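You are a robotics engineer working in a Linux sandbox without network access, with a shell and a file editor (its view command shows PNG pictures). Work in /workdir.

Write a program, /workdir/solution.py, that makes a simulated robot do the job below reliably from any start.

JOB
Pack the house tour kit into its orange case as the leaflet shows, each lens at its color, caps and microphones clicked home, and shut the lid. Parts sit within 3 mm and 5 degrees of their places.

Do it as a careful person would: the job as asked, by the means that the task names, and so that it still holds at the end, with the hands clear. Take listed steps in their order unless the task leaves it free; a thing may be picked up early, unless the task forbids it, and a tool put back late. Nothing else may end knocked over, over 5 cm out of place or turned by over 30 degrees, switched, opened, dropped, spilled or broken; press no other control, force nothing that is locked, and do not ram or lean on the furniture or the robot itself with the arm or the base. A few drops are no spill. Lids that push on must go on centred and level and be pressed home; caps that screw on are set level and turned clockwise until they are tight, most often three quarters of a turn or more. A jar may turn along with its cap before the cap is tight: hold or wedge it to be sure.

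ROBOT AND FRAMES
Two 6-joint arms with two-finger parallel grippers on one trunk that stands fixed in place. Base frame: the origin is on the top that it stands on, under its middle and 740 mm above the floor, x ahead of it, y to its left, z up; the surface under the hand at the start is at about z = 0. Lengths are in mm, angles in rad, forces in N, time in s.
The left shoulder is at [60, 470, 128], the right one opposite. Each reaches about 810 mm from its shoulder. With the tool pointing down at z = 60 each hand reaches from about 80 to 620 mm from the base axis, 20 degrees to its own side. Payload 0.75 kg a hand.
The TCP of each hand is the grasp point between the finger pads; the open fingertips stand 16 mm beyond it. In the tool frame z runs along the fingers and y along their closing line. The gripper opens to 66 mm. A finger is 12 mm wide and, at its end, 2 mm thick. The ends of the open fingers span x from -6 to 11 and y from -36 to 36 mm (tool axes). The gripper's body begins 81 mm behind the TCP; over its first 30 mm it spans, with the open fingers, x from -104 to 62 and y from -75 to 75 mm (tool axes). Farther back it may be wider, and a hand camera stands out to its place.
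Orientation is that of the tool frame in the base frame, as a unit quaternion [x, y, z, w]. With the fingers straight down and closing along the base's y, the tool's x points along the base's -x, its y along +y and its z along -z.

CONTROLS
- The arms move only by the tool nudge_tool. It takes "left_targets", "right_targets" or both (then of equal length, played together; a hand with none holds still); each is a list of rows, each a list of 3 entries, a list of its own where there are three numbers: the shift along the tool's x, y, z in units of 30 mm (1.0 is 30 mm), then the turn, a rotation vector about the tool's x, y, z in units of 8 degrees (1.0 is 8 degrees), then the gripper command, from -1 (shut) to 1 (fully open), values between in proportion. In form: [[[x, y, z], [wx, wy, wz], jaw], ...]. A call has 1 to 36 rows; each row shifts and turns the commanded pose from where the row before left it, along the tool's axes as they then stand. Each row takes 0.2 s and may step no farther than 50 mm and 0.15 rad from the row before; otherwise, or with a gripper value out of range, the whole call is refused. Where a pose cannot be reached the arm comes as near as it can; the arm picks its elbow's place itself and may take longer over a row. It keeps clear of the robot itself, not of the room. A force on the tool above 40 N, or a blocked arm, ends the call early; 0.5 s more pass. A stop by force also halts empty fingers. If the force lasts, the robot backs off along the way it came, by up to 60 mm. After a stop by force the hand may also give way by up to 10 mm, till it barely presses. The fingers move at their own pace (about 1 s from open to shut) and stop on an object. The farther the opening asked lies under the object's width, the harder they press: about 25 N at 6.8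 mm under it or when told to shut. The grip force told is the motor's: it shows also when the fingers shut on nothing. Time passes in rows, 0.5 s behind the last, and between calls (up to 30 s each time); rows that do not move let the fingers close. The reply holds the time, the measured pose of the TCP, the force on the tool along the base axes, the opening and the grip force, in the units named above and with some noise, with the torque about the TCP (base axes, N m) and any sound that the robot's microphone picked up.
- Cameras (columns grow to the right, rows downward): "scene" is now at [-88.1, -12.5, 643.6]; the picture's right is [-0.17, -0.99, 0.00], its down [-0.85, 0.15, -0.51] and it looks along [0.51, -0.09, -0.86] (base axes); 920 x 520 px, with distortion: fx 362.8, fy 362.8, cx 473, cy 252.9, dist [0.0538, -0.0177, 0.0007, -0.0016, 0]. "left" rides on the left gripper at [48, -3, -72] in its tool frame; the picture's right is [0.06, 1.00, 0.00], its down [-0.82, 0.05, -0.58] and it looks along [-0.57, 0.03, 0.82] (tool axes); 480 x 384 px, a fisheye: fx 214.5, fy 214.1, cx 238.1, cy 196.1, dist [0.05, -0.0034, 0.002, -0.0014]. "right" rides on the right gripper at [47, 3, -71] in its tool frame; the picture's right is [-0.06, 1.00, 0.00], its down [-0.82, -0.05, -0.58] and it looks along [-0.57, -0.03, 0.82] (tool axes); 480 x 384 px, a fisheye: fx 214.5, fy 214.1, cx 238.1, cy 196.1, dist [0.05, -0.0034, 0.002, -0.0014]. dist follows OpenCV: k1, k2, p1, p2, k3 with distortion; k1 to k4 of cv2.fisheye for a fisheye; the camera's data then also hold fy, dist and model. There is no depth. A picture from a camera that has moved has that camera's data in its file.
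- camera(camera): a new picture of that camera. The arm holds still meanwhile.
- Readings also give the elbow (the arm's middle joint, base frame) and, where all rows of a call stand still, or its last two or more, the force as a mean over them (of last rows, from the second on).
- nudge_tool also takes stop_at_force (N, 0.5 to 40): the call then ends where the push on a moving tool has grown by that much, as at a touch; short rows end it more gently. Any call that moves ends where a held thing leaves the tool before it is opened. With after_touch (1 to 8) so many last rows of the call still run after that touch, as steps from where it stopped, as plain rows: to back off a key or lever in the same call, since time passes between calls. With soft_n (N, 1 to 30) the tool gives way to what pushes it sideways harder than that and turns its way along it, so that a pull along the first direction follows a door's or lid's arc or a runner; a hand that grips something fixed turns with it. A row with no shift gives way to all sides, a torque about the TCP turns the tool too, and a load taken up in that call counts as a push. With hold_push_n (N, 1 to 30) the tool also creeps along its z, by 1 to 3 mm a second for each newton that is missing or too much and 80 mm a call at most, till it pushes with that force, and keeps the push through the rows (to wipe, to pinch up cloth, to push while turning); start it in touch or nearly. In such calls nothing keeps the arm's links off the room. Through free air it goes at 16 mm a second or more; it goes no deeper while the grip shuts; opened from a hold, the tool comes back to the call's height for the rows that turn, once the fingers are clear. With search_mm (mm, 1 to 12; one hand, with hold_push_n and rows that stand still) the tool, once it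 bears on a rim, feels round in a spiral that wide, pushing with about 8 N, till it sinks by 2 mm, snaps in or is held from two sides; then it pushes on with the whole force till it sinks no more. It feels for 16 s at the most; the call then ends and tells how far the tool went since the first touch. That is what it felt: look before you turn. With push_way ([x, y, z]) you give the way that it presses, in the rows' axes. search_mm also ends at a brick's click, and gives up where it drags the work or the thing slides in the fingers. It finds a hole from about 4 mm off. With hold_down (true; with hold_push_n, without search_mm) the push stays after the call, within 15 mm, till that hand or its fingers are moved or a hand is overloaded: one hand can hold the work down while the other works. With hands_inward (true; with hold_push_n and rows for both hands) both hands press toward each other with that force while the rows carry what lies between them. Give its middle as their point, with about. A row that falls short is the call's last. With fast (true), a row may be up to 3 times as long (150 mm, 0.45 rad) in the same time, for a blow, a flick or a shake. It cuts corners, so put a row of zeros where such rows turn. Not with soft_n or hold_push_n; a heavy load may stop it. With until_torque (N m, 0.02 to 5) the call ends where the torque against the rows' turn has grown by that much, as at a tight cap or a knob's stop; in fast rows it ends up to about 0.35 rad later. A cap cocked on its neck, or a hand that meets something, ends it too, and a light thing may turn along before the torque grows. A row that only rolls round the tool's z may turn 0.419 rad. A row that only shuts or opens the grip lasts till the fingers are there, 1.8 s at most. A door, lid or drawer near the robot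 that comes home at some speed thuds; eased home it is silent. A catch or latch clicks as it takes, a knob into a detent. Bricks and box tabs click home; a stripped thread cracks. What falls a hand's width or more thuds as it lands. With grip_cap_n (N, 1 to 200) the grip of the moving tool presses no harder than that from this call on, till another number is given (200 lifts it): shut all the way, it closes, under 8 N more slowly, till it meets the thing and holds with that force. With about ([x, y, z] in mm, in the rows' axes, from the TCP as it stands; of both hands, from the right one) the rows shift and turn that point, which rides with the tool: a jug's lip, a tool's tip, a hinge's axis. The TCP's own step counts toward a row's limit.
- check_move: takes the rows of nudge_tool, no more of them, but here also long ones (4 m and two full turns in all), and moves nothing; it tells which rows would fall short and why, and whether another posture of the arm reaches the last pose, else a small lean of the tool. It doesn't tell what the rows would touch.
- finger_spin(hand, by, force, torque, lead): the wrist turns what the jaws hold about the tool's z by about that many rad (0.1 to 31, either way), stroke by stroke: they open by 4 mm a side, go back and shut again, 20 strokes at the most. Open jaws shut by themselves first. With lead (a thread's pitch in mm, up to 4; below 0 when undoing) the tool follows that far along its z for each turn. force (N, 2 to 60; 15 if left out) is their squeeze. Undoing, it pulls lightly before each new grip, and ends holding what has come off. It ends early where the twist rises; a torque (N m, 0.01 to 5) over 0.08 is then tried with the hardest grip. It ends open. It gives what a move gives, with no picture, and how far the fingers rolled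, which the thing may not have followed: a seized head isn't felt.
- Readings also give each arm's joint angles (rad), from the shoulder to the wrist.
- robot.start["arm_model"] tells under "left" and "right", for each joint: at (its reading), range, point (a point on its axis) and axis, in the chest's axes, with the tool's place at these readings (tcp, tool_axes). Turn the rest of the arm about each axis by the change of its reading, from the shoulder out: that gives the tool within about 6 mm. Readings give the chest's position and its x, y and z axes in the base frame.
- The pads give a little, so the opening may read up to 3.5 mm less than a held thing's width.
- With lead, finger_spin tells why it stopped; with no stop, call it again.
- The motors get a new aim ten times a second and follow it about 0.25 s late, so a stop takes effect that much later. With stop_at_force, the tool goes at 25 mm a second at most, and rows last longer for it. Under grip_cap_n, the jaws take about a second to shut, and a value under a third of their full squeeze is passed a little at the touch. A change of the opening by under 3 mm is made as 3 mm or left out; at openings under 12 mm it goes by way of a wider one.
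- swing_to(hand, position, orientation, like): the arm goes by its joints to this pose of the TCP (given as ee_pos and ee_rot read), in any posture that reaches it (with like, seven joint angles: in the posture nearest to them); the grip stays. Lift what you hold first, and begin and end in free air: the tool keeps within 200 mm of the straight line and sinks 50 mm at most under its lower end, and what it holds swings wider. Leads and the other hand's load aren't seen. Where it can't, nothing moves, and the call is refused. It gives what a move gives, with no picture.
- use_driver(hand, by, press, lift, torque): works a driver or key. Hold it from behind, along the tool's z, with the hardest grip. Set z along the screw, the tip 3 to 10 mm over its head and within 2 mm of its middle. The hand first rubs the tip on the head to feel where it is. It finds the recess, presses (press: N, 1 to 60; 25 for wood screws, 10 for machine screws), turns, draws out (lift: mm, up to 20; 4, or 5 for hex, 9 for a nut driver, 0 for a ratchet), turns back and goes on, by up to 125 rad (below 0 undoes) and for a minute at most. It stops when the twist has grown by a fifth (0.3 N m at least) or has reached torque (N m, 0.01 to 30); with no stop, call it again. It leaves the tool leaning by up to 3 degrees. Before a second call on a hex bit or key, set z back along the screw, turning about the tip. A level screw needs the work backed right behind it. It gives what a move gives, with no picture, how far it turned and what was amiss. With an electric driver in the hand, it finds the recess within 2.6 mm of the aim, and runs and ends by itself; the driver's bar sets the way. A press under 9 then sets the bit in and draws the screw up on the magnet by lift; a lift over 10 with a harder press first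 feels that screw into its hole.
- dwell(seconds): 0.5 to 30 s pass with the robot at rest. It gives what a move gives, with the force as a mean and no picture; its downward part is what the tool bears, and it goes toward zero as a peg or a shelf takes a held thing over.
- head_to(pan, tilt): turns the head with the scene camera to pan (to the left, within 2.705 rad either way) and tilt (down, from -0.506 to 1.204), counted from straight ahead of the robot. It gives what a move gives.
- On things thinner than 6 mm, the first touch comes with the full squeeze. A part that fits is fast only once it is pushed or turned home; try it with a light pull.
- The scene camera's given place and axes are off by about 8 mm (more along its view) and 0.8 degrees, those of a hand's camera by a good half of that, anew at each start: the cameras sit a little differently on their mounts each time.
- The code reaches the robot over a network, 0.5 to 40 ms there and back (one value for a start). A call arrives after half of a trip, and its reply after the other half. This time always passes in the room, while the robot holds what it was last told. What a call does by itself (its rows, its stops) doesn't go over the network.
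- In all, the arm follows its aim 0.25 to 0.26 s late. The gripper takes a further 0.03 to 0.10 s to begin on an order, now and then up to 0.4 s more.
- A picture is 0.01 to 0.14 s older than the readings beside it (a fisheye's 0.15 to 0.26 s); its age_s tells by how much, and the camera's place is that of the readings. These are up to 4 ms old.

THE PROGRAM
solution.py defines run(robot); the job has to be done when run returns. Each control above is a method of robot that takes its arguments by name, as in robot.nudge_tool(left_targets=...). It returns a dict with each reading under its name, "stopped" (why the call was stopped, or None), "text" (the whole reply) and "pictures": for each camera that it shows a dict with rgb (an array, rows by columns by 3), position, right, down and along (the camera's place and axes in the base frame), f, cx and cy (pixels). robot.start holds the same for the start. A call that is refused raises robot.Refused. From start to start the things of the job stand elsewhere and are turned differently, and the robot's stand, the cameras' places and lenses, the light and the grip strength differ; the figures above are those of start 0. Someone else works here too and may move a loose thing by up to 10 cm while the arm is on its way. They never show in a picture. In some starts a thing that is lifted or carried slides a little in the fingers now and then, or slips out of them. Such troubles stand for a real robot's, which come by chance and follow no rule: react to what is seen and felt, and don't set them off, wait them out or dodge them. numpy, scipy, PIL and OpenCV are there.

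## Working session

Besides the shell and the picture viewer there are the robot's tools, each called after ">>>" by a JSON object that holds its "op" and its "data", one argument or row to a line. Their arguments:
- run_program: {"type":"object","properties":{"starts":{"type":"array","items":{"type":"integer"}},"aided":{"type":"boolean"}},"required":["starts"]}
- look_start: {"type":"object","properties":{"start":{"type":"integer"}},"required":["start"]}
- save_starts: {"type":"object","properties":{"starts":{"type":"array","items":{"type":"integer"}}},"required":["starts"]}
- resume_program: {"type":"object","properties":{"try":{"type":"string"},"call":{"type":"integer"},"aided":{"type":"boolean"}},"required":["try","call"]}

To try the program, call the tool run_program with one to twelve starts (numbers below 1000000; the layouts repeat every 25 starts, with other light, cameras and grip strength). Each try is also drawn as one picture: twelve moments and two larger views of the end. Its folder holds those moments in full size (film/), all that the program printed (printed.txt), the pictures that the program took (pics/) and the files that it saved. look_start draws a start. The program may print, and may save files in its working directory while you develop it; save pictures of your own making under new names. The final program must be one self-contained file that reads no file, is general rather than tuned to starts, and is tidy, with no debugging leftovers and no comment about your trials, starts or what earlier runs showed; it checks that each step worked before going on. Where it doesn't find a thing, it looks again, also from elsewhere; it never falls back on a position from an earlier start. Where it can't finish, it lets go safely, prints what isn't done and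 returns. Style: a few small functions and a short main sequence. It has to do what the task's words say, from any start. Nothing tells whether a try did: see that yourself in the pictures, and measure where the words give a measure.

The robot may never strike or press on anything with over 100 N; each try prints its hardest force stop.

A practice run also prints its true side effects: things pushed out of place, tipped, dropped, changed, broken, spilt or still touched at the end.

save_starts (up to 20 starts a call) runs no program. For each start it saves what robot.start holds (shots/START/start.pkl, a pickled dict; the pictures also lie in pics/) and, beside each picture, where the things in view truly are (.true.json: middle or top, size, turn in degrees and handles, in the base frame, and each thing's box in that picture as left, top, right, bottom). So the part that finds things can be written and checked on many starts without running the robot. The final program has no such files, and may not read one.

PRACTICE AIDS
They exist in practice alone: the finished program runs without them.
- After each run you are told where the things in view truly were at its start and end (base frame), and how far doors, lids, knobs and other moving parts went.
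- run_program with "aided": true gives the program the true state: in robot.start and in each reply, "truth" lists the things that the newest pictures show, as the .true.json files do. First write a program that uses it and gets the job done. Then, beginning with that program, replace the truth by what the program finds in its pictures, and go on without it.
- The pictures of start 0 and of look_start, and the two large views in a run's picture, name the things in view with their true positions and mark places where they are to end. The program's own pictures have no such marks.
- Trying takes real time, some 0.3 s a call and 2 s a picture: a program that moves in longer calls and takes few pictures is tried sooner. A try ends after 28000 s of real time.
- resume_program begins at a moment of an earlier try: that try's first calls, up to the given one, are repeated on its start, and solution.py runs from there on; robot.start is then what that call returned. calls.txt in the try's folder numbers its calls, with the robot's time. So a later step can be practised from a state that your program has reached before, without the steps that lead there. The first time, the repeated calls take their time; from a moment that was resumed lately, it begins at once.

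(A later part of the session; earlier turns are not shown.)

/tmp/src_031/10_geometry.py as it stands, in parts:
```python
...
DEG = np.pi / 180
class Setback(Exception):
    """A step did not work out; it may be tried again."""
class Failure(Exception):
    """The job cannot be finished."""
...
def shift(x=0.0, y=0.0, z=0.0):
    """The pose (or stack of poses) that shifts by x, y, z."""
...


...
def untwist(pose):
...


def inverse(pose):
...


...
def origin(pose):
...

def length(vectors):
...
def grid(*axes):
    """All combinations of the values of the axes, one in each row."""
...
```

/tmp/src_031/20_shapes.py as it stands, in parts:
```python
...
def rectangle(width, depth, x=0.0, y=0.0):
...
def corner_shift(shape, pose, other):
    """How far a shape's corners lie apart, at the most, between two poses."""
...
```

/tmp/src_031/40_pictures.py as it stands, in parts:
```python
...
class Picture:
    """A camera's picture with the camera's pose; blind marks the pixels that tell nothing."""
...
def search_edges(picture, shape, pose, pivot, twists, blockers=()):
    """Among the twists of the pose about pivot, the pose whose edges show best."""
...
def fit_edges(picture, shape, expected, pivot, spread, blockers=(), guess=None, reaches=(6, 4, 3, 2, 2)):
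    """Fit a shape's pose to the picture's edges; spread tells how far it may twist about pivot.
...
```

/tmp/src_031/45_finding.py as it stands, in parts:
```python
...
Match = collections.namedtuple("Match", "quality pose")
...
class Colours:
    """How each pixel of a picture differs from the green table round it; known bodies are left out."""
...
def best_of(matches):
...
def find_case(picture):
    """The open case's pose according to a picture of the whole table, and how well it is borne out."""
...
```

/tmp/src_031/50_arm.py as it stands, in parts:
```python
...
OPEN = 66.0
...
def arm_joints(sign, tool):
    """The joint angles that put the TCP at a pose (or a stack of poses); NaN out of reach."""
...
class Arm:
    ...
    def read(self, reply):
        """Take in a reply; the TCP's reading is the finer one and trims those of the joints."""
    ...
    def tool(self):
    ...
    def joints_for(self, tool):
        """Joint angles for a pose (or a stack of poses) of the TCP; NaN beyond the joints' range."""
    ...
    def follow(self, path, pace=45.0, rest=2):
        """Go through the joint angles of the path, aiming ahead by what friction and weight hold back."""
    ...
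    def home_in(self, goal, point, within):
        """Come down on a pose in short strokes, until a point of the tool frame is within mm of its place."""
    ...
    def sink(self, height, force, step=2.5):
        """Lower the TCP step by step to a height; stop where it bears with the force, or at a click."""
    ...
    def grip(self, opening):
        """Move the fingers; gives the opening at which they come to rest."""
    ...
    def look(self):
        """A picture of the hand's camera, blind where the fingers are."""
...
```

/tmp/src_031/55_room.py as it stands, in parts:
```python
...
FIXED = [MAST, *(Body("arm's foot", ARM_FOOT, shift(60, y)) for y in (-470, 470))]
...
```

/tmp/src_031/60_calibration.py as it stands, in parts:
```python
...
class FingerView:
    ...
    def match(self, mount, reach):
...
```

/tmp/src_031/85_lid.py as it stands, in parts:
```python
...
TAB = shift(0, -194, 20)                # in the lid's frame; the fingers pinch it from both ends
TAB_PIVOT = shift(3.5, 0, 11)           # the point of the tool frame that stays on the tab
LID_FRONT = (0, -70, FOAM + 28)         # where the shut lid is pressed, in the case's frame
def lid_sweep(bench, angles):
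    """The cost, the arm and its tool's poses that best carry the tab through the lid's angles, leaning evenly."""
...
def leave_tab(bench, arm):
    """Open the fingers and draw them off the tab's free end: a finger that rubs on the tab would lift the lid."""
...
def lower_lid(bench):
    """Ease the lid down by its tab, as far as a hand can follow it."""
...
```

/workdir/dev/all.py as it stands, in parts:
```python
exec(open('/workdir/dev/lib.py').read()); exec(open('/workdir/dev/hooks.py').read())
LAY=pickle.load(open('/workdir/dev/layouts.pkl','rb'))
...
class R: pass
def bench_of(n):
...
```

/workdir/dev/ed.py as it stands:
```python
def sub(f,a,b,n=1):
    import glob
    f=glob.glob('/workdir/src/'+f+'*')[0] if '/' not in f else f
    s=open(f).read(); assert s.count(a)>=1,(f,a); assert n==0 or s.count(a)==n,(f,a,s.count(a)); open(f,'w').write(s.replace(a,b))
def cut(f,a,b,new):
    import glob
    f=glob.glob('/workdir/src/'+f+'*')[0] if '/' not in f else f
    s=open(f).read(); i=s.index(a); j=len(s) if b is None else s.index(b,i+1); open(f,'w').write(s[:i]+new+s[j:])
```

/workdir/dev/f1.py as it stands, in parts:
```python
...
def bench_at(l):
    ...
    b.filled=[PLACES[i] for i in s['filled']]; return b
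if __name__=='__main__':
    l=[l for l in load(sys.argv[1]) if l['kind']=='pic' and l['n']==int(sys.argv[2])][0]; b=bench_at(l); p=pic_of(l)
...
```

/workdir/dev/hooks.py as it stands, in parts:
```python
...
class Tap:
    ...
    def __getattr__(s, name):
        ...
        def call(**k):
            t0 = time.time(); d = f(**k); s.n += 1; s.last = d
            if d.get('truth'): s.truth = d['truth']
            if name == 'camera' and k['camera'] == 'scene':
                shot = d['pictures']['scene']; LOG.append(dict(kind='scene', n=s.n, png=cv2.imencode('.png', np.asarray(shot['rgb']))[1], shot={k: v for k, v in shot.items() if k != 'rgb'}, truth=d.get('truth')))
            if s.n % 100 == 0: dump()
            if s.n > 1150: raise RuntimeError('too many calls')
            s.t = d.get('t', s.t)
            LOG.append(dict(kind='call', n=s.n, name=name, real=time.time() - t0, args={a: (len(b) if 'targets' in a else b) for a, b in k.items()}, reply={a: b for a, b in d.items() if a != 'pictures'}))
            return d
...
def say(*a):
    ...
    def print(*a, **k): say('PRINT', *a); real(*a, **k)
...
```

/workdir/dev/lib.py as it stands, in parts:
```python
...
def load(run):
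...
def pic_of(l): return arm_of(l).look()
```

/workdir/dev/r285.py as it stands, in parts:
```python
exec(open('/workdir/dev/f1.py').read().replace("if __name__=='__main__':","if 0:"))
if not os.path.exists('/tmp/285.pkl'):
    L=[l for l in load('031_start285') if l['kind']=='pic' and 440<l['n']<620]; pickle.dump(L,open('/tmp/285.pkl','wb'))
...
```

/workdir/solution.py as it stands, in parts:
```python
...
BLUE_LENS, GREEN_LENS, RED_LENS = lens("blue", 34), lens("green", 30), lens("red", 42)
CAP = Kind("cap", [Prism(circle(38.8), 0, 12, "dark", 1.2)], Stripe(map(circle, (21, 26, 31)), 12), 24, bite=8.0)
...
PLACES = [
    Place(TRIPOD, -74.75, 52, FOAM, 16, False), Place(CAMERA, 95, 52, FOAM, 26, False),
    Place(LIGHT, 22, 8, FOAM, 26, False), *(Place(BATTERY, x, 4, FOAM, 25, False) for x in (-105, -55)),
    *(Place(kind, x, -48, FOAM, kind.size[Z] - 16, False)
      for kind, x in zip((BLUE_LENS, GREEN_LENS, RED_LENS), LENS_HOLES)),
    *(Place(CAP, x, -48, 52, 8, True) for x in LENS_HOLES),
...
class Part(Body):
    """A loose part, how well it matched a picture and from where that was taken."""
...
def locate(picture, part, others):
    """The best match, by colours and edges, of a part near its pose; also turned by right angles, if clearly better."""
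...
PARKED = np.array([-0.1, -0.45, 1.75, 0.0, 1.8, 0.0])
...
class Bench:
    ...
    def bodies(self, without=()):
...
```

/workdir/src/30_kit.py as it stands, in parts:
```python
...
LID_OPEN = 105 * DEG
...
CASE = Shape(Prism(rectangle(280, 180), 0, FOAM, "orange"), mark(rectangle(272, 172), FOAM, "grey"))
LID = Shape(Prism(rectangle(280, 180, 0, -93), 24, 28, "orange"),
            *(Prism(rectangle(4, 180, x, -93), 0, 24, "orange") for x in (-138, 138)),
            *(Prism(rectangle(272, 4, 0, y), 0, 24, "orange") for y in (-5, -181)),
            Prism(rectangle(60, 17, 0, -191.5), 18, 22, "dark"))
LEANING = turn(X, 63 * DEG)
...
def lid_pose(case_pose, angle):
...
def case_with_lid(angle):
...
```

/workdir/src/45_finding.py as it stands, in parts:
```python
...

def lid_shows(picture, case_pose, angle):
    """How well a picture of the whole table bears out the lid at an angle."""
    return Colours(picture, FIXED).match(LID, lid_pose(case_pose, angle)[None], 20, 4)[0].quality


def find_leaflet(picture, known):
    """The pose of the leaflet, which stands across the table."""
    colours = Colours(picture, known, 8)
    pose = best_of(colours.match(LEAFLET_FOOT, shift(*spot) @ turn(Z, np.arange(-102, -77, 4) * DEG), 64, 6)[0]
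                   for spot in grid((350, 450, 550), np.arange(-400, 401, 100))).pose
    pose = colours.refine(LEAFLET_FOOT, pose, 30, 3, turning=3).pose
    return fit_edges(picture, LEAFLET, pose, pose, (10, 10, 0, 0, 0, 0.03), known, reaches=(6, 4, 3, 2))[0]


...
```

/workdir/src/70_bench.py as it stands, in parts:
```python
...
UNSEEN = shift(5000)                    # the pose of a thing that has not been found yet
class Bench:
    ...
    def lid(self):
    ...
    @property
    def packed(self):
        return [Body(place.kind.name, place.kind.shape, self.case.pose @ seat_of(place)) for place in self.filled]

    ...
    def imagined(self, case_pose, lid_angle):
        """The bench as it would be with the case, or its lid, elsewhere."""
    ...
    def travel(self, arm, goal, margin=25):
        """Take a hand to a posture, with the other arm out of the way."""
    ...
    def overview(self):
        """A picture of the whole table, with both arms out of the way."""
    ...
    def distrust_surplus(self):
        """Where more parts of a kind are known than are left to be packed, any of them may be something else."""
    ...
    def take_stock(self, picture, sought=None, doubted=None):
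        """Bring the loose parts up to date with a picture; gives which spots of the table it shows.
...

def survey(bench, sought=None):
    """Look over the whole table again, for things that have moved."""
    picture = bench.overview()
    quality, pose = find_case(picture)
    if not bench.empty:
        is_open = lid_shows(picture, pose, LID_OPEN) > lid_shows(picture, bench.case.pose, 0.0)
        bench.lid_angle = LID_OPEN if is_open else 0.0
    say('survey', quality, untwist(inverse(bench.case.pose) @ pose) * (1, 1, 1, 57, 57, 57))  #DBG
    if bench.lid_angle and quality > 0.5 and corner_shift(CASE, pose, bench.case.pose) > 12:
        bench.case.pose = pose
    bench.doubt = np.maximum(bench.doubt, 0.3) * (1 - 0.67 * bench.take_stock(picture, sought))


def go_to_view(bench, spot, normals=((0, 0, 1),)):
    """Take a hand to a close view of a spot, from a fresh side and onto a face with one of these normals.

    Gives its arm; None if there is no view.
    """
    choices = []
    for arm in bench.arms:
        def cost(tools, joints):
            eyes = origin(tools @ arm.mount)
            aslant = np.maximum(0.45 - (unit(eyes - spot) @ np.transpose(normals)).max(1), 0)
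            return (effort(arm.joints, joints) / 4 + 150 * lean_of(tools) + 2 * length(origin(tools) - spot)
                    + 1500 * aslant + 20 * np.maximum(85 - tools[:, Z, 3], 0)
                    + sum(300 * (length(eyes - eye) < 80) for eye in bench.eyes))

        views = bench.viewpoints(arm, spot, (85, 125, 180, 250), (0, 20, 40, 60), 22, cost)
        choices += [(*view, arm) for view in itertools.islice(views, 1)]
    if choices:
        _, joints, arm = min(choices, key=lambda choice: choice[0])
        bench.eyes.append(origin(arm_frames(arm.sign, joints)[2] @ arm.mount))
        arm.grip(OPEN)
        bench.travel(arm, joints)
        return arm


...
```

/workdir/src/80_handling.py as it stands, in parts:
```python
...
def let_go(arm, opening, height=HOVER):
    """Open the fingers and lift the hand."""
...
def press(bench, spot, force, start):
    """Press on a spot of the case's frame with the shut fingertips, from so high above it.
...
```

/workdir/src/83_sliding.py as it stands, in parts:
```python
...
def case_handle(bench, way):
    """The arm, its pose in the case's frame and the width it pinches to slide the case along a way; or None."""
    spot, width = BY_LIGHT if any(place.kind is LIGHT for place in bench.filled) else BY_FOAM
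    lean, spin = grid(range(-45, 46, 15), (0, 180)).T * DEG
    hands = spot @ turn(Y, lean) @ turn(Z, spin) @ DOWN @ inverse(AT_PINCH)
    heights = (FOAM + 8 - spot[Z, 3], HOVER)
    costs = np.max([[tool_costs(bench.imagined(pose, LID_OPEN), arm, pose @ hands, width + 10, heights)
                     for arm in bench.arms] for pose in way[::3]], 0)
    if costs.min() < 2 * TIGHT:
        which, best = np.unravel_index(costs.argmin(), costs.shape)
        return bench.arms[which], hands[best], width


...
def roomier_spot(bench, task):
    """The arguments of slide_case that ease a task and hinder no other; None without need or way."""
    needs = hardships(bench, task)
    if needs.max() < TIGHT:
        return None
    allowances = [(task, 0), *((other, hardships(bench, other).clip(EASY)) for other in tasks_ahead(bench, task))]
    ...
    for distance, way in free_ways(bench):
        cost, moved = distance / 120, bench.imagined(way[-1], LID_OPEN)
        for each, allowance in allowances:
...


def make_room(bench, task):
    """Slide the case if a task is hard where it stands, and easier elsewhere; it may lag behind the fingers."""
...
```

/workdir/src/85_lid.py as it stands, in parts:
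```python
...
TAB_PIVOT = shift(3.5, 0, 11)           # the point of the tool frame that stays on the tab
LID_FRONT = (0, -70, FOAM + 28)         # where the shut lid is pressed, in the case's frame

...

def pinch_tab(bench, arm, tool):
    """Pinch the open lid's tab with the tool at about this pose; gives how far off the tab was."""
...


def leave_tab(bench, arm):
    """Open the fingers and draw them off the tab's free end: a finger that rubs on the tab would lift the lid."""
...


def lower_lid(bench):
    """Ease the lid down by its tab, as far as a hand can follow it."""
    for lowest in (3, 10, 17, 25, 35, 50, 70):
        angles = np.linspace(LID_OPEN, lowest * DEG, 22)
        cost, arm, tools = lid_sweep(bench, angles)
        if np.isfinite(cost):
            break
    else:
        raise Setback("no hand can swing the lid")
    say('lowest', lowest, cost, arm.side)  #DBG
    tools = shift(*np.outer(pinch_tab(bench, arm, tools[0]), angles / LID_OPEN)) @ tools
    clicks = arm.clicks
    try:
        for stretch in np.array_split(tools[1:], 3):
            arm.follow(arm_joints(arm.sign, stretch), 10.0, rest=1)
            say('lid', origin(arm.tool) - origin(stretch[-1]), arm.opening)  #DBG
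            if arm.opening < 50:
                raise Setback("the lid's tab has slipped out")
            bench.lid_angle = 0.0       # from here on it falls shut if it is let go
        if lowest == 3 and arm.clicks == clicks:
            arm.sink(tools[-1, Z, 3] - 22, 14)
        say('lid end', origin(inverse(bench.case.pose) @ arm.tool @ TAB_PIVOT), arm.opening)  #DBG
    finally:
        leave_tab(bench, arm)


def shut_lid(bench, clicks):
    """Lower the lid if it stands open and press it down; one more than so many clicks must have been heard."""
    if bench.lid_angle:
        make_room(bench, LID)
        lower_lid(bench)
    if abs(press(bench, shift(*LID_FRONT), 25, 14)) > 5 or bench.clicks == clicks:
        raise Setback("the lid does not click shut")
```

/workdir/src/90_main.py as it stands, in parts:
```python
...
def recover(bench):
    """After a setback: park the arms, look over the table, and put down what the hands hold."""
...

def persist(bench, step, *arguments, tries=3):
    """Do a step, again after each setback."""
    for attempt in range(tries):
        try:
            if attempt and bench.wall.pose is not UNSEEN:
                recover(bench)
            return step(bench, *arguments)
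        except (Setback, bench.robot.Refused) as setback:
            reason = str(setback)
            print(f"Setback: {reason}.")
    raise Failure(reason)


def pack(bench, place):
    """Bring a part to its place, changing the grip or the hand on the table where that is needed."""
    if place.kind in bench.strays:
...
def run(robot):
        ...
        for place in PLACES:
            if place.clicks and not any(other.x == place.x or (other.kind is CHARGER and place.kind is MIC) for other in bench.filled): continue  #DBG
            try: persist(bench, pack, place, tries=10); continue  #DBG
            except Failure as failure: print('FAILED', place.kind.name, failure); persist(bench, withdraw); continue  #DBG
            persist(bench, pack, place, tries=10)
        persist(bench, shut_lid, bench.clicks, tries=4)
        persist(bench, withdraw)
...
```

View /workdir/v/a.png

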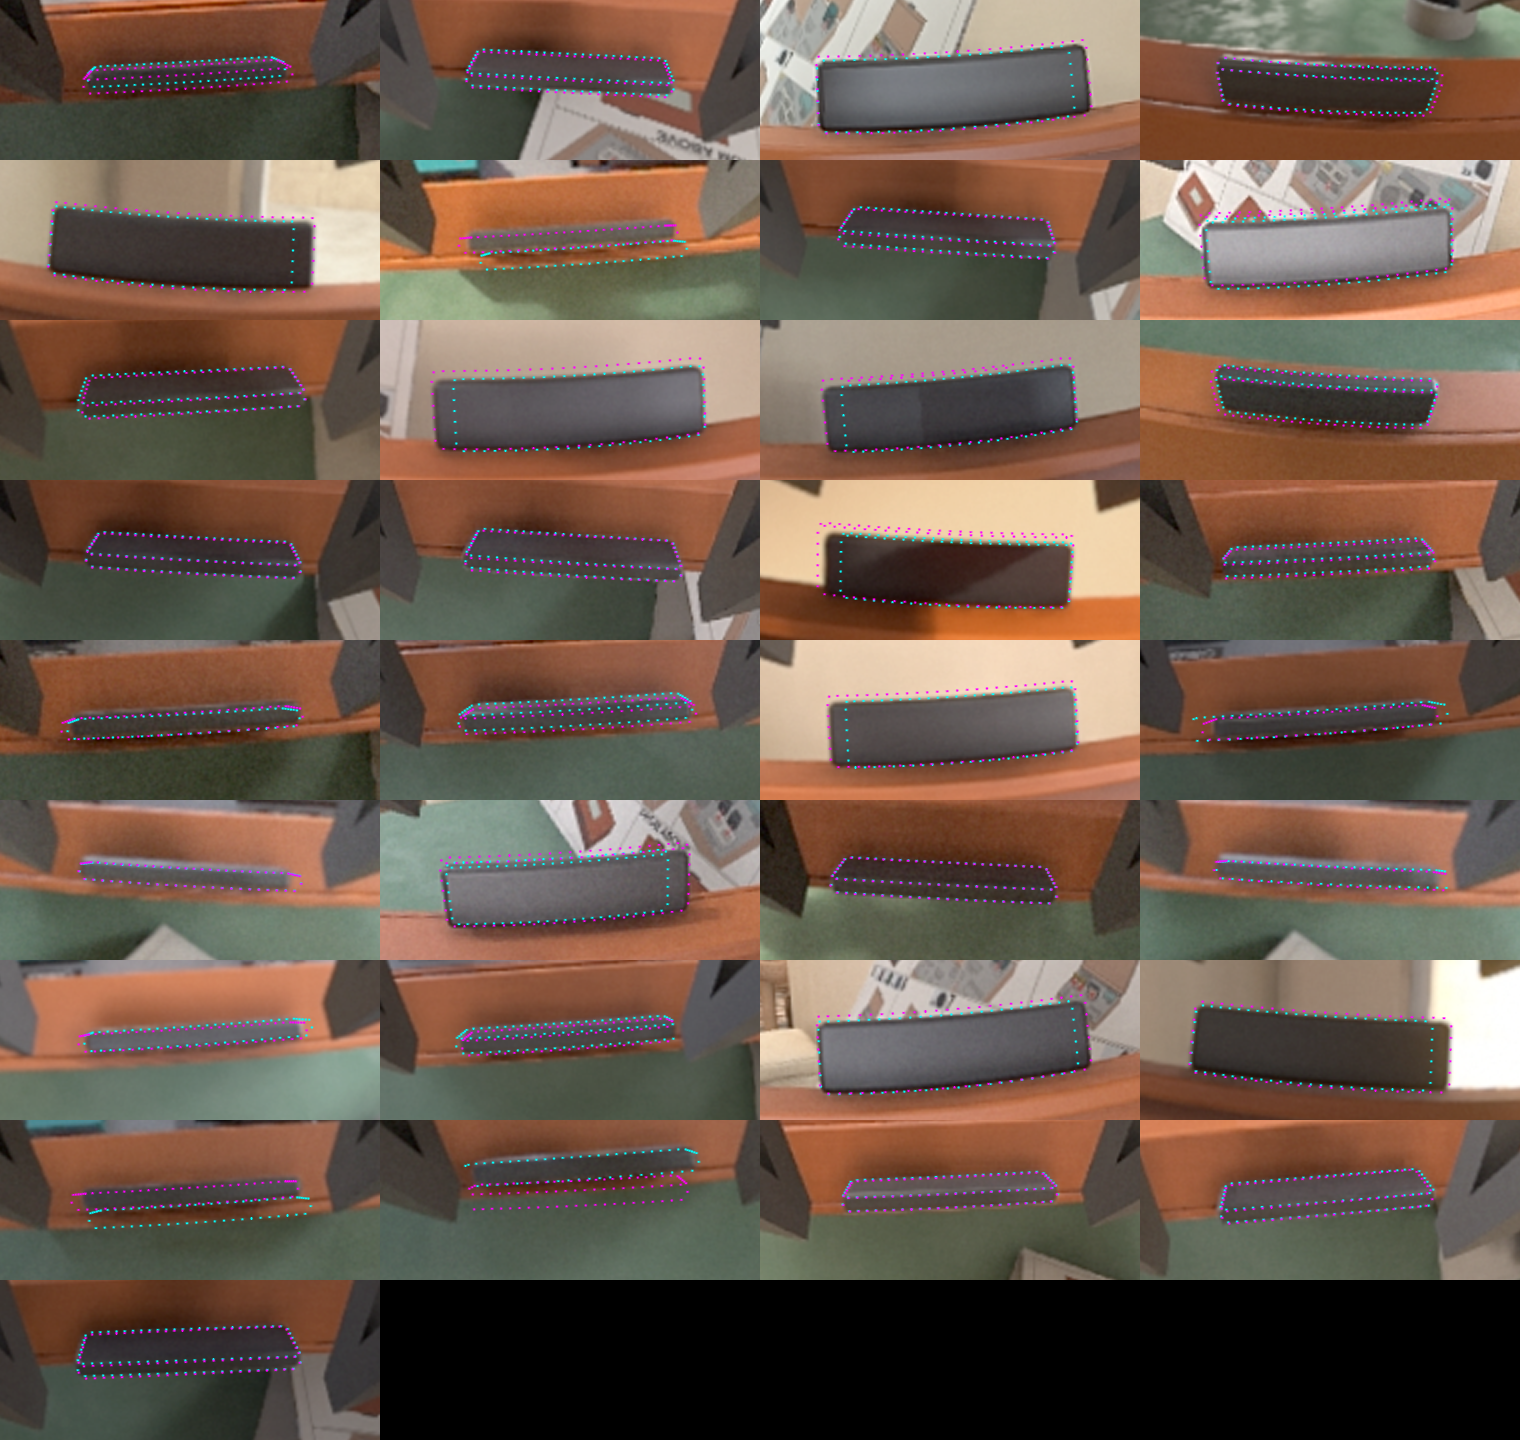

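```bash
cd /workdir; cat > /tmp/e2.py <<'E'
exec(open('/workdir/dev/ed.py').read())
sub('30','rectangle(60, 17, 0, -191.5)','rectangle(60, 15.4, 0, -190.7)')
cut('45','def lid_shows','def find_leaflet','''def find_lid(picture, case_pose, expected):
    """The lid's angle according to a picture of the whole table; the expected one where that tells little."""
    colours, angles = Colours(picture, FIXED), np.linspace(0, LID_OPEN, 22)
    qualities = [colours.match(case_with_lid(angle), case_pose[None], 8, 4)[0].quality for angle in angles]
    qualities += 0.015 * np.isclose(angles, expected)
    return angles[qualities.argmax()] if qualities.max() > 0.7 else expected


''')
cut('70','def survey','def go_to_view','''def survey(bench, sought=None):
    """Look over the whole table again, for things that have moved."""
    picture = bench.overview()
    quality, pose = find_case(picture)
    say('survey', quality, untwist(inverse(bench.case.pose) @ pose) * (1, 1, 1, 57, 57, 57))  #DBG
    if quality > 0.76 and corner_shift(CASE, pose, bench.case.pose) > 18:
        bench.case.pose = pose
    bench.lid_angle = find_lid(picture, bench.case.pose, bench.lid_angle)
    say('lid angle', bench.lid_angle / DEG)  #DBG
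    bench.distrust_surplus()
    bench.doubt = np.maximum(bench.doubt, 0.3) * (1 - 0.67 * bench.take_stock(picture, sought))


''')
cut('85','def pinch_tab','def leave_tab','''def see_tab(picture, lid):
    """How far the lid's tab lies from where it would be with the lid at a pose."""
    best = Match(0.35, lid)
    for reach in (0, 10, 20):
        steps = np.arange(-reach, reach + 0.1, 1.25)
        guess = search_edges(picture, LID, lid, lid @ TAB, grid(steps, [0], steps, [0], [0], [0]))
        pose, share = fit_edges(picture, LID, lid, lid @ TAB, (4 + reach, 4, 4 + reach, 0.01, 0.01, 0.01), (), guess,
                                (8, 6, 4, 3, 2))
        best = best_of([best, Match(share, pose)])
        if best.quality > 0.5:
            break
    say('lid', best.quality, origin(best.pose @ TAB) - origin(lid @ TAB))  #DBG
    return origin(best.pose @ TAB) - origin(lid @ TAB)


def pinch_tab(bench, arm, tool):
    """Pinch the lid's tab with the tool at about this pose; gives how far off the tab was."""
    arm.grip(OPEN)
    bench.travel(arm, arm.joints_for(shift(z=30) @ tool))
    off = see_tab(arm.look(), bench.lid.pose)
    for aside in (0, 2.5, -2.5):
        arm.home_in(shift(*off + (0, 0, 12)) @ tool @ shift(y=aside), origin(TAB_PIVOT), 1.2)
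        arm.sink(tool[Z, 3] + off[Z], 4, 4.0)
        if arm.tool[Z, 3] < tool[Z, 3] + off[Z] + 4 and 55 < arm.grip(0) < 62:
            return off
        let_go(arm, OPEN, 20)
    raise Setback("the grip missed the lid's tab")


''')
cut('85','def lower_lid',None,'''def lower_lid(bench):
    """Ease the lid down by its tab, as far as a hand can follow it."""
    for lowest in (3, 10, 17, 25, 35, 50, 70):
        angles = np.linspace(bench.lid_angle, min(lowest * DEG, bench.lid_angle), 22)
        cost, arm, tools = lid_sweep(bench, angles)
        if np.isfinite(cost):
            break
    else:
        raise Setback("no hand can swing the lid")
    say('lowest', lowest, cost, arm.side)  #DBG
    tools = shift(*np.outer(pinch_tab(bench, arm, tools[0]), angles / angles[0])) @ tools
    clicks = arm.clicks
    try:
        for stretch, reached in zip(np.array_split(tools[1:], 3), angles[7::7]):
            arm.follow(arm_joints(arm.sign, stretch), 10.0, rest=1)
            say('lid', origin(arm.tool) - origin(stretch[-1]), arm.opening)  #DBG
            if arm.opening < 50:
                raise Setback("the lid's tab has slipped out")
            bench.lid_angle = reached
        if lowest == 3 and arm.clicks == clicks:
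            arm.sink(tools[-1, Z, 3] - 22, 14)
        say('lid end', origin(inverse(bench.case.pose) @ arm.tool @ TAB_PIVOT), arm.opening)  #DBG
    finally:
        leave_tab(bench, arm)


def shut_lid(bench, clicks):
    """Lower the lid if it stands open and press it down; one more than so many clicks must have been heard."""
    if bench.lid_angle == LID_OPEN:
        make_room(bench, LID)
    if bench.lid_angle > LID_AJAR:
        lower_lid(bench)
    if bench.lid_angle > LID_AJAR:
        raise Setback("the lid was let go before it was down")
    bench.lid_angle = 0.0
    if abs(press(bench, shift(*LID_FRONT), 25, 14)) > 5 or bench.clicks == clicks:
        raise Setback("the lid does not click shut")
''')
sub('85','LID_FRONT = ','LID_AJAR = 12 * DEG                     # from here on it is pressed\nLID_FRONT = ')
sub('83','bench.imagined(pose, LID_OPEN)','bench.imagined(pose, bench.lid_angle)')
sub('83','bench.imagined(way[-1], LID_OPEN)','bench.imagined(way[-1], bench.lid_angle)')
cut('90','def persist','def pack','''def persist(bench, step, *arguments, tries=3):
    """Do a step, again after each setback; give up early where the same one keeps coming."""
    reasons = []
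    while len(reasons) < tries and (not reasons or reasons.count(reasons[-1]) < 6):
        try:
            if reasons and bench.wall.pose is not UNSEEN:
                recover(bench)
            return step(bench, *arguments)
        except (Setback, bench.robot.Refused) as setback:
            reasons.append(str(setback))
            print(f"Setback: {setback}.")
    raise Failure(reasons[-1])


''')
sub('90','persist(bench, shut_lid, bench.clicks, tries=4)','persist(bench, shut_lid, bench.clicks, tries=6)')
E
python3 /tmp/e2.py; cat > dev/tabs.py <<'E'
exec(open('/workdir/dev/all.py').read())
L=pickle.load(open('/tmp/tabs.pkl','rb')); ims=[]
rng=np.random.default_rng(0)
for l in L:
    p=pic_of(l); C=l['state']['case']; lid=lid_pose(C,LID_OPEN); off=see_tab(p,lid); R=lid[:3,:3].T
    dev=[]
    for _ in range(5):
        l2=lid_pose(C@shift(*rng.uniform(-8,8,2)),LID_OPEN+rng.uniform(-2.5,2.5)*DEG); dev.append(R@(origin(l2@TAB)+see_tab(p,l2)-origin(lid@TAB)-off))
    print(l['run'][-12:],l['n'],(R@off).round(1),np.array(dev)[:,[0,2]].round().astype(int).tolist(),flush=True)
E
OMP_NUM_THREADS=1 python3 dev/tabs.py
```

```text
028_start200 738 [ 0.5 -3.8 -0.7] [[0, 0], [-1, 0], [-1, 0], [1, -1], [8, -2]]
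028_start201 647 [-0.5 -0.3 -0. ] [[-2, -2], [-5, -13], [-1, -2], [0, -1], [8, -2]]
028_start203 744 [-0.3 -0.6 -4.4] [[2, 1], [2, 1], [-2, 17], [0, 0], [2, 0]]
028_start204 863 [-0.2  1.3  1.3] [[0, 0], [-7, 3], [0, 0], [0, -1], [0, 0]]
028_start205 668 [-0.7 -0.4 -2.8] [[-1, 1], [0, -1], [-5, 17], [-4, 12], [3, 15]]
028_start208 847 [ 0.2 -2.4  0.2] [[0, 0], [1, 5], [-2, 4], [-2, 4], [2, 0]]
028_start209 963 [0.5 1.6 0.4] [[4, -1], [9, 9], [-4, 8], [0, 0], [0, 0]]
028_start210 752 [-0.  -1.2 -1.2] [[0, 0], [-6, 2], [-2, 0], [0, 0], [-1, 0]]
028_start214 670 [-1.4  0.2 -0.2] [[0, 0], [3, -15], [9, -12], [0, 0], [0, 0]]
028_start215 634 [ 0.4 -0.6 -0.1] [[-2, 9], [4, -1], [0, 0], [0, 0], [0, -1]]
028_start217 648 [ 0.6 -0.4 -0.3] [[0, 0], [0, 0], [4, -2], [-6, -2], [2, 10]]
028_start219 764 [ 1.7 -2.4  1. ] [[-1, 0], [0, 0], [1, -1], [5, 3], [0, 0]]
030_start256 670 [-1.6  1.8  1.2] [[7, -5], [0, 0], [0, 0], [6, -9], [0, 1]]
030_start257 734 [-1.5  3.5  2.7] [[0, 0], [10, 0], [0, 0], [3, 3], [0, 0]]
030_start261 647 [-1.  -0.7 -1.9] [[0, 0], [0, 0], [3, 0], [2, 0], [0, 0]]
030_start262 695 [ 0.5 -2.4  0.2] [[6, -9], [0, 0], [1, 2], [-12, -8], [4, 3]]
030_start263 631 [ 1.8 -2.8  1.1] [[-1, 4], [0, 0], [0, -1], [0, 0], [0, 0]]
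030_start266 630 [-3.4 -2.2 -0.4] [[1, 0], [4, 4], [0, 0], [0, 0], [0, 0]]
030_start268 625 [ 1.9 -0.5 -0.3] [[0, 1], [-1, 14], [0, 0], [3, 1], [0, 1]]
030_start270 778 [ 2.  -2.6  0.9] [[0, 0], [0, 0], [-2, 0], [0, 0], [-1, 0]]
030_start271 648 [-0.1 -4.  -0.5] [[0, 0], [0, 0], [1, 4], [0, 0], [0, 0]]
030_start274 844 [-0.5 -0.3 -0.2] [[0, -1], [0, 0], [0, -1], [2, -6], [0, 0]]
031_start252 746 [ 1.1 -0.6  1.8] [[5, -5], [-9, 0], [4, -5], [-3, -6], [0, 0]]
031_start271 614 [-0.9 -4.4 -0.9] [[0, 0], [-1, 4], [-2, 4], [0, 0], [0, 0]]
031_start272 844 [-1.3 -2.1 -0.2] [[1, 0], [-1, 0], [0, 1], [-1, 0], [0, 0]]
031_start275 618 [-0.9 -0.5 -0. ] [[0, 0], [0, 0], [0, 0], [2, 0], [0, 0]]
031_start278 720 [ 1.4 -0.5 -0.9] [[3, 8], [3, -1], [0, 0], [-1, -2], [-15, -1]]
031_start280 1006 [-2.1  0.1 -0.4] [[8, -4], [0, -2], [0, 0], [1, 0], [7, -4]]
031_start283 673 [ 0.5 -1.9 -0.7] [[0, 0], [-3, 0], [0, -1], [0, 0], [0, 0]]
031_start283 687 [-4.7  2.9 -7.5] [[2, 0], [2, 0], [0, 0], [0, 0], [2, 0]]
031_start284 677 [-0.5  1.  -0.4] [[2, 5], [0, 0], [10, -12], [0, 0], [-1, 0]]
031_start289 635 [-0.1  1.3  1.6] [[1, -12], [0, 0], [-7, -12], [-7, 4], [-5, -15]]
031_start290 641 [-0.4  1.2  0.5] [[0, -1], [0, 0], [0, 0], [0, 0], [0, 0]]
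```

```bash
cd /workdir; cat > /tmp/e3.py <<'E'
exec(open('/workdir/dev/ed.py').read())
cut('85','def see_tab','def pinch_tab','''def see_tab(picture, lid):
    """How far the lid's tab lies from where it would be with the lid at a pose."""
    matches = [Match(0.3, lid)]
    for start in lid @ shift(*grid((-8, -4, 0, 4, 8), [0], (-12, -8, -4, 0, 4, 8, 12)).T):
        pose, share = fit_edges(picture, LID, start, start @ TAB, (4, 3, 4, 0.01, 0.01, 0.01), reaches=(8, 6, 4, 3, 2))
        matches.append(Match(share - 0.012 * length(origin(pose @ TAB) - origin(lid @ TAB)), pose))
    say('lid', best_of(matches).quality, origin(best_of(matches).pose @ TAB) - origin(lid @ TAB))  #DBG
    return origin(best_of(matches).pose @ TAB) - origin(lid @ TAB)


''')
E
python3 /tmp/e3.py; sed -i 's/range(5)/range(3)/' dev/tabs.py; time OMP_NUM_THREADS=1 python3 dev/tabs.py
```

```text
028_start200 738 [-0.7 -3.8 -0.6] [[3, -23], [0, 0], [0, 0]]
028_start201 647 [-0.4 -0.3 -0.1] [[9, -13], [5, 1], [0, 0]]
028_start203 744 [ 0.  -0.5 -3.9] [[0, 0], [-7, 11], [-1, 18]]
028_start204 863 [-0.4  1.3  1.3] [[0, 0], [0, 0], [0, 0]]
028_start205 668 [-0.6 -0.4 -3.3] [[1, 9], [-1, 1], [-2, 0]]
028_start208 847 [ 0.4 -2.4  0.2] [[0, 0], [-3, 0], [-3, -1]]
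028_start209 963 [0.5 1.6 0.3] [[-4, -11], [5, -11], [-3, -11]]
028_start210 752 [-0.  -1.2 -1.2] [[0, 0], [-2, 0], [0, 0]]
028_start214 670 [-1.4  0.2 -0.2] [[1, -1], [1, 2], [6, 2]]
028_start215 634 [ 0.4 -0.5 -0.1] [[2, 10], [-2, 9], [6, -1]]
028_start217 648 [ 0.7 -0.6 -1.2] [[4, -1], [3, 10], [-2, 9]]
028_start219 764 [ 1.  -2.6 -0.2] [[0, 0], [0, 0], [-1, 1]]
030_start256 670 [-1.6  1.7  1.1] [[0, 0], [-4, -9], [7, 1]]
030_start257 734 [-0.9  0.9  0.9] [[-7, -16], [-1, 2], [-5, -16]]
030_start261 647 [-1.  -0.6 -1.7] [[0, 0], [0, 0], [2, 0]]
030_start262 695 [ 0.5 -2.3  0.2] [[0, 0], [9, 1], [0, 0]]
030_start263 631 [ 0.3 -1.1  1.2] [[0, -1], [6, 0], [-4, -1]]
030_start266 630 [-0.9 -2.2 -0.5] [[0, 0], [4, 0], [-3, 0]]
030_start268 625 [ 1.9 -0.6 -0.4] [[-3, 14], [0, 1], [4, 1]]
030_start270 778 [ 1.8 -1.3  1.1] [[1, 0], [0, 0], [2, 0]]
030_start271 648 [-0.2 -4.  -0.5] [[0, 0], [0, 0], [0, 0]]
030_start274 844 [ 4.5 -0.1 -0.4] [[-6, 0], [-5, 0], [-2, 0]]
031_start252 746 [-3.2 -2.9 -3.6] [[12, 0], [0, 0], [3, 8]]
031_start271 614 [ 0.2 -4.4 -0.8] [[-1, 0], [-1, 0], [0, 0]]
031_start272 844 [-0.  -1.9 -0.1] [[6, 0], [0, 0], [-1, 1]]
031_start275 618 [-0.9 -0.4 -0. ] [[0, 0], [0, 0], [0, 0]]
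031_start278 720 [ 1.1 -0.5 -1.4] [[-6, -1], [5, 13], [-2, 14]]
031_start280 1006 [-0.3 -0.2 -3.7] [[-2, 3], [4, 0], [6, -1]]
031_start283 673 [-1.5 -0.2 -1. ] [[5, 0], [2, 0], [2, 1]]
031_start283 687 [-3.   2.7 -7.5] [[-2, 0], [-2, 0], [-2, -1]]
031_start284 677 [-0.5  1.  -0.4] [[6, 0], [0, 0], [0, 0]]
031_start289 635 [-0.1  1.3  1.6] [[6, 0], [2, 1], [2, 0]]
031_start290 641 [-0.4  1.1  0.4] [[1, 0], [-5, 0], [0, 0]]
real	1m45.027s
user	1m44.842s
sys	0m0.092s
```

```bash
cd /workdir; cat > /tmp/e3.py <<'E'
exec(open('/workdir/dev/ed.py').read())
cut('85','def see_tab','def pinch_tab','''def see_tab(picture, lid):
    """How far the lid's tab lies from where it would be with the lid at a pose."""
    best = Match(0.35, lid)
    for reach in (0, 10, 20):
        steps = np.arange(-reach, reach + 0.1, 1.25)
        guess = search_edges(picture, LID, lid, lid @ TAB, grid(steps, [0], steps, [0], [0], [0]))
        pose, share = fit_edges(picture, LID, lid, lid @ TAB, (4 + reach, 4, 4 + reach, 0.01, 0.01, 0.01), (), guess,
                                (8, 6, 4, 3, 2))
        best = best_of([best, Match(share, pose)])
        if best.quality > 0.45:
            break
    say('lid', best.quality, origin(best.pose @ TAB) - origin(lid @ TAB))  #DBG
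    return origin(best.pose @ TAB) - origin(lid @ TAB)


''')
sub('30','rectangle(60, 15.4, 0, -190.7)','rectangle(60, 17, 0, -191.5)')
sub('45','np.linspace(0, LID_OPEN, 22)','np.linspace(0, LID_OPEN, 43)')
sub('45','qualities += 0.015 * np.isclose(angles, expected)','qualities += 0.015 * np.isclose(angles, expected)')
sub('85','''    if bench.lid_angle == LID_OPEN:
''','''    if bench.lid_angle > 90 * DEG:
''')
E
python3 /tmp/e3.py; grep -n "lid_angle\|LID_OPEN" src/* | grep -v DBG; cat > dev/lidang.py <<'E'
exec(open('/workdir/dev/all.py').read())
import gc
for run in sys.argv[1:]:
  A=load(run); S=[l for l in A if l['kind']=='scene']; P=[l for l in A if l['kind']=='pic']; out=[]
  for s in S[1:][-4:]:
    st=[l for l in P if l['n']<s['n']][-1]['state']
    if st['scene'] is None: continue
    pic=Picture(dict(s['shot'],rgb=cv2.imdecode(s['png'],1)),st['scene']); out.append((s['n'],round(find_lid(pic,st['case'],LID_OPEN)/DEG,1)))
  print(run,[(a,float(b)) for a,b in out],flush=True)
  del A,S,P; gc.collect()
E
OMP_NUM_THREADS=1 python3 dev/lidang.py $(ls runs | grep -E "^(031|029)") 2>&1 | tail -30; grep -h "\] survey" runs/03*/say.txt runs/029*/say.txt | awk '{print $3}' | sort -n | uniq -c | head -30 | tr '\n' ' '
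```

```text
src/30_kit.py:8:LID_OPEN = 105 * DEG
src/30_kit.py:48:OPEN_CASE = case_with_lid(LID_OPEN)
src/45_finding.py:153:    lid = Body("lid", LID, lid_pose(pose, LID_OPEN))
src/45_finding.py:159:    colours, angles = Colours(picture, FIXED), np.linspace(0, LID_OPEN, 43)
src/70_bench.py:16:        self.lid_angle = LID_OPEN
src/70_bench.py:26:        return Body("lid", LID, lid_pose(self.case.pose, self.lid_angle))
src/70_bench.py:48:    def imagined(self, case_pose, lid_angle):
src/70_bench.py:51:        other.case, other.lid_angle = Body("case", CASE, case_pose), lid_angle
src/70_bench.py:226:    bench.lid_angle = find_lid(picture, bench.case.pose, bench.lid_angle)
src/80_handling.py:146:    if bench.lid_angle:
src/83_sliding.py:11:        return np.minimum([lid_sweep(bench, np.linspace(LID_OPEN, 3 * DEG, 6))[0] / 2], HOPELESS)
src/83_sliding.py:48:    costs = np.max([[tool_costs(bench.imagined(pose, bench.lid_angle), arm, pose @ hands, width + 10, heights)
src/83_sliding.py:88:        cost, moved = distance / 120, bench.imagined(way[-1], bench.lid_angle)
src/85_lid.py:70:        angles = np.linspace(bench.lid_angle, min(lowest * DEG, bench.lid_angle), 22)
src/85_lid.py:85:            bench.lid_angle = reached
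src/85_lid.py:95:    if bench.lid_angle > 90 * DEG:
src/85_lid.py:97:    if bench.lid_angle > LID_AJAR:
src/85_lid.py:99:    if bench.lid_angle > LID_AJAR:
src/85_lid.py:101:    bench.lid_angle = 0.0
029_start227 [(1366, 105.0), (1528, 15.0), (1535, 15.0), (1542, 15.0)]
029_start231 [(1177, 105.0), (1306, 105.0), (1468, 105.0), (1567, 105.0)]
029_start232 [(913, 105.0), (1112, 2.5), (1129, 2.5), (1148, 2.5)]
029_start236 [(810, 105.0), (906, 105.0), (1076, 105.0), (1191, 105.0)]
029_start237 [(1133, 105.0), (1188, 105.0), (1212, 105.0), (1217, 105.0)]
029_start238 [(1694, 105.0), (1744, 25.0), (1749, 22.5), (1754, 22.5)]
029_start241 [(1097, 105.0), (1151, 105.0), (1161, 105.0), (1260, 105.0)]
029_start243 [(1023, 105.0), (1166, 2.5), (1181, 2.5), (1196, 2.5)]
029_start245 [(1154, 105.0), (1256, 105.0), (1364, 105.0), (1472, 105.0)]
029_start246 [(727, 105.0), (747, 105.0), (851, 105.0), (1104, 105.0)]
029_start247 [(566, 105.0), (577, 105.0), (622, 105.0), (637, 105.0)]
029_start248 [(640, 105.0), (641, 105.0), (997, 105.0), (1033, 105.0)]
031_start252 []
031_start271 [(611, 105.0)]
031_start272 [(257, 105.0), (302, 105.0), (303, 105.0)]
031_start275 []
031_start278 []
031_start279 [(861, 105.0), (961, 105.0), (987, 105.0), (1107, 105.0)]
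031_start280 [(276, 105.0), (367, 105.0), (776, 105.0), (893, 105.0)]
031_start283 [(205, 105.0), (684, 105.0), (706, 55.0), (707, 55.0)]
031_start284 [(92, 105.0)]
031_start285 [(1056, 95.0), (1081, 97.5), (1107, 97.5), (1151, 105.0)]
031_start289 [(135, 105.0), (664, 0.0)]
031_start290 [(71, 105.0)]
      2 0.69       3 0.73       4 0.75       2 0.76       1 0.77       3 0.78       7 0.86      15 0.87      56 0.88     122 0.89      27 0.9      23 0.91      26 0.92      13 0.93       1 0.94 
```

```bash
cd /workdir; cat > /tmp/e4.py <<'E'
exec(open('/workdir/dev/ed.py').read())
sub('70','quality > 0.76 and corner_shift','quality > 0.82 and corner_shift')
sub('85','''            bench.lid_angle = reached
''','''            bench.lid_angle = reached * (reached > LID_AJAR)
''')
sub('85','''    if bench.lid_angle > LID_AJAR:
        raise Setback("the lid was let go before it was down")
    bench.lid_angle = 0.0
''','''    if bench.lid_angle > LID_AJAR:
        raise Setback("the lid was let go before it was down")
    bench.lid_angle = 0.0
''')
cut('90','            if place.clicks and not any(other.x','            persist(bench, pack, place, tries=10)\n        persist','')
sub('/workdir/dev/hooks.py','s.n > 1150','s.n > 1300')
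E
python3 /tmp/e4.py; sed -n '/^def run/,$p' src/90_main.py; cat build.py; python3 build.py; python3 dev/undef.py; awk 'length>120' solution.py; wc -l solution.py; cp solution.py /tmp/clean_032.py; python3 build.py hooks; cat > dev/smoke.py <<'E'
exec(open('/workdir/dev/f1.py').read().replace("if __name__=='__main__':","if 0:"))
L=pickle.load(open('/tmp/285.pkl','rb'))
l=[l for l in L if l['n']==471][0]; b=bench_of(10); b.__dict__.update(bench_at(l).__dict__); p=pic_of(l)
t=[q for q in b.loose if q.kind is BLUE_LENS][0]; t.quality,t.pose=locate(p,t,b.bodies([t])); t.eye=p.eye
for q in b.loose: q.eye=np.array([-88,0,640.])
b.fallen=[BLUE_LENS]; b.take_stock(p,BLUE_LENS,t); print([(q.name,round(q.quality,2)) for q in b.loose])
b.loose.append(Part(CAP,.9,shift(100,100))); b.distrust_surplus(); print([(q.name,round(q.quality,2),q.checked) for q in b.loose])
b=bench_of(8); b.loose=[]; b.filled=list(PLACES)
for a in b.arms: a.readings=PARKED.copy()
for ang in (105,95,55,25,15): print(ang,lid_sweep(b,np.linspace(ang*DEG,3*DEG,22))[0], np.linspace(ang,3,22)[7::7])
E
OMP_NUM_THREADS=1 python3 dev/smoke.py
```

```text
def run(robot):
    bench = Bench(robot)
    try:
        persist(bench, get_ready)
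        for place in PLACES:
            persist(bench, pack, place, tries=10)
        persist(bench, shut_lid, bench.clicks, tries=6)
        persist(bench, withdraw)
    except Failure as failure:
        left = [place.kind.name for place in bench.empty]
        print(f"Not done: {failure}. The lid is not shut; still to be packed: {', '.join(left) or 'nothing'}.")
        with contextlib.suppress(Failure):
            persist(bench, withdraw, tries=2)
import sys,glob
s='\n\n'.join(open(f).read() for f in sorted(glob.glob('/workdir/src/*.py')))
if len(sys.argv)==1: s=''.join(l for l in s.splitlines(True) if '#DBG' not in l)
for f in sys.argv[1:]: s+='\n\n'+open('/workdir/dev/'+f+'.py').read()
open('/workdir/solution.py','w').write(s); compile(s,'solution.py','exec'); print(len(s.splitlines()),'lines')
2308 lines
undefined set()
unused {'run', '_'}
attrs never read set()
2308 solution.py
2425 lines
[('green lens', np.float64(0.78)), ('microphone', np.float64(0.87)), ('microphone', np.float64(0.89)), ('red lens', np.float64(0.79)), ('charger', np.float64(0.83)), ('cap', np.float64(0.83)), ('cap', np.float64(0.89)), ('cap', np.float64(0.87)), ('blue lens', np.float64(0.82))]
[('green lens', np.float64(0.78), True), ('microphone', np.float64(0.87), np.True_), ('microphone', np.float64(0.89), np.True_), ('red lens', np.float64(0.79), True), ('charger', np.float64(0.83), np.True_), ('cap', 0.7, False), ('cap', 0.7, False), ('cap', 0.7, False), ('blue lens', np.float64(0.82), False), ('cap', 0.7, False)]
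105 6.473636164226274 [71. 37.  3.]
95 5.676803803958209 [64.33 33.67  3.  ]
55 3.172995575554018 [37.67 20.33  3.  ]
25 1.8639986365582706 [17.67 10.33  3.  ]
15 1.7767321739585542 [11.  7.  3.]
```

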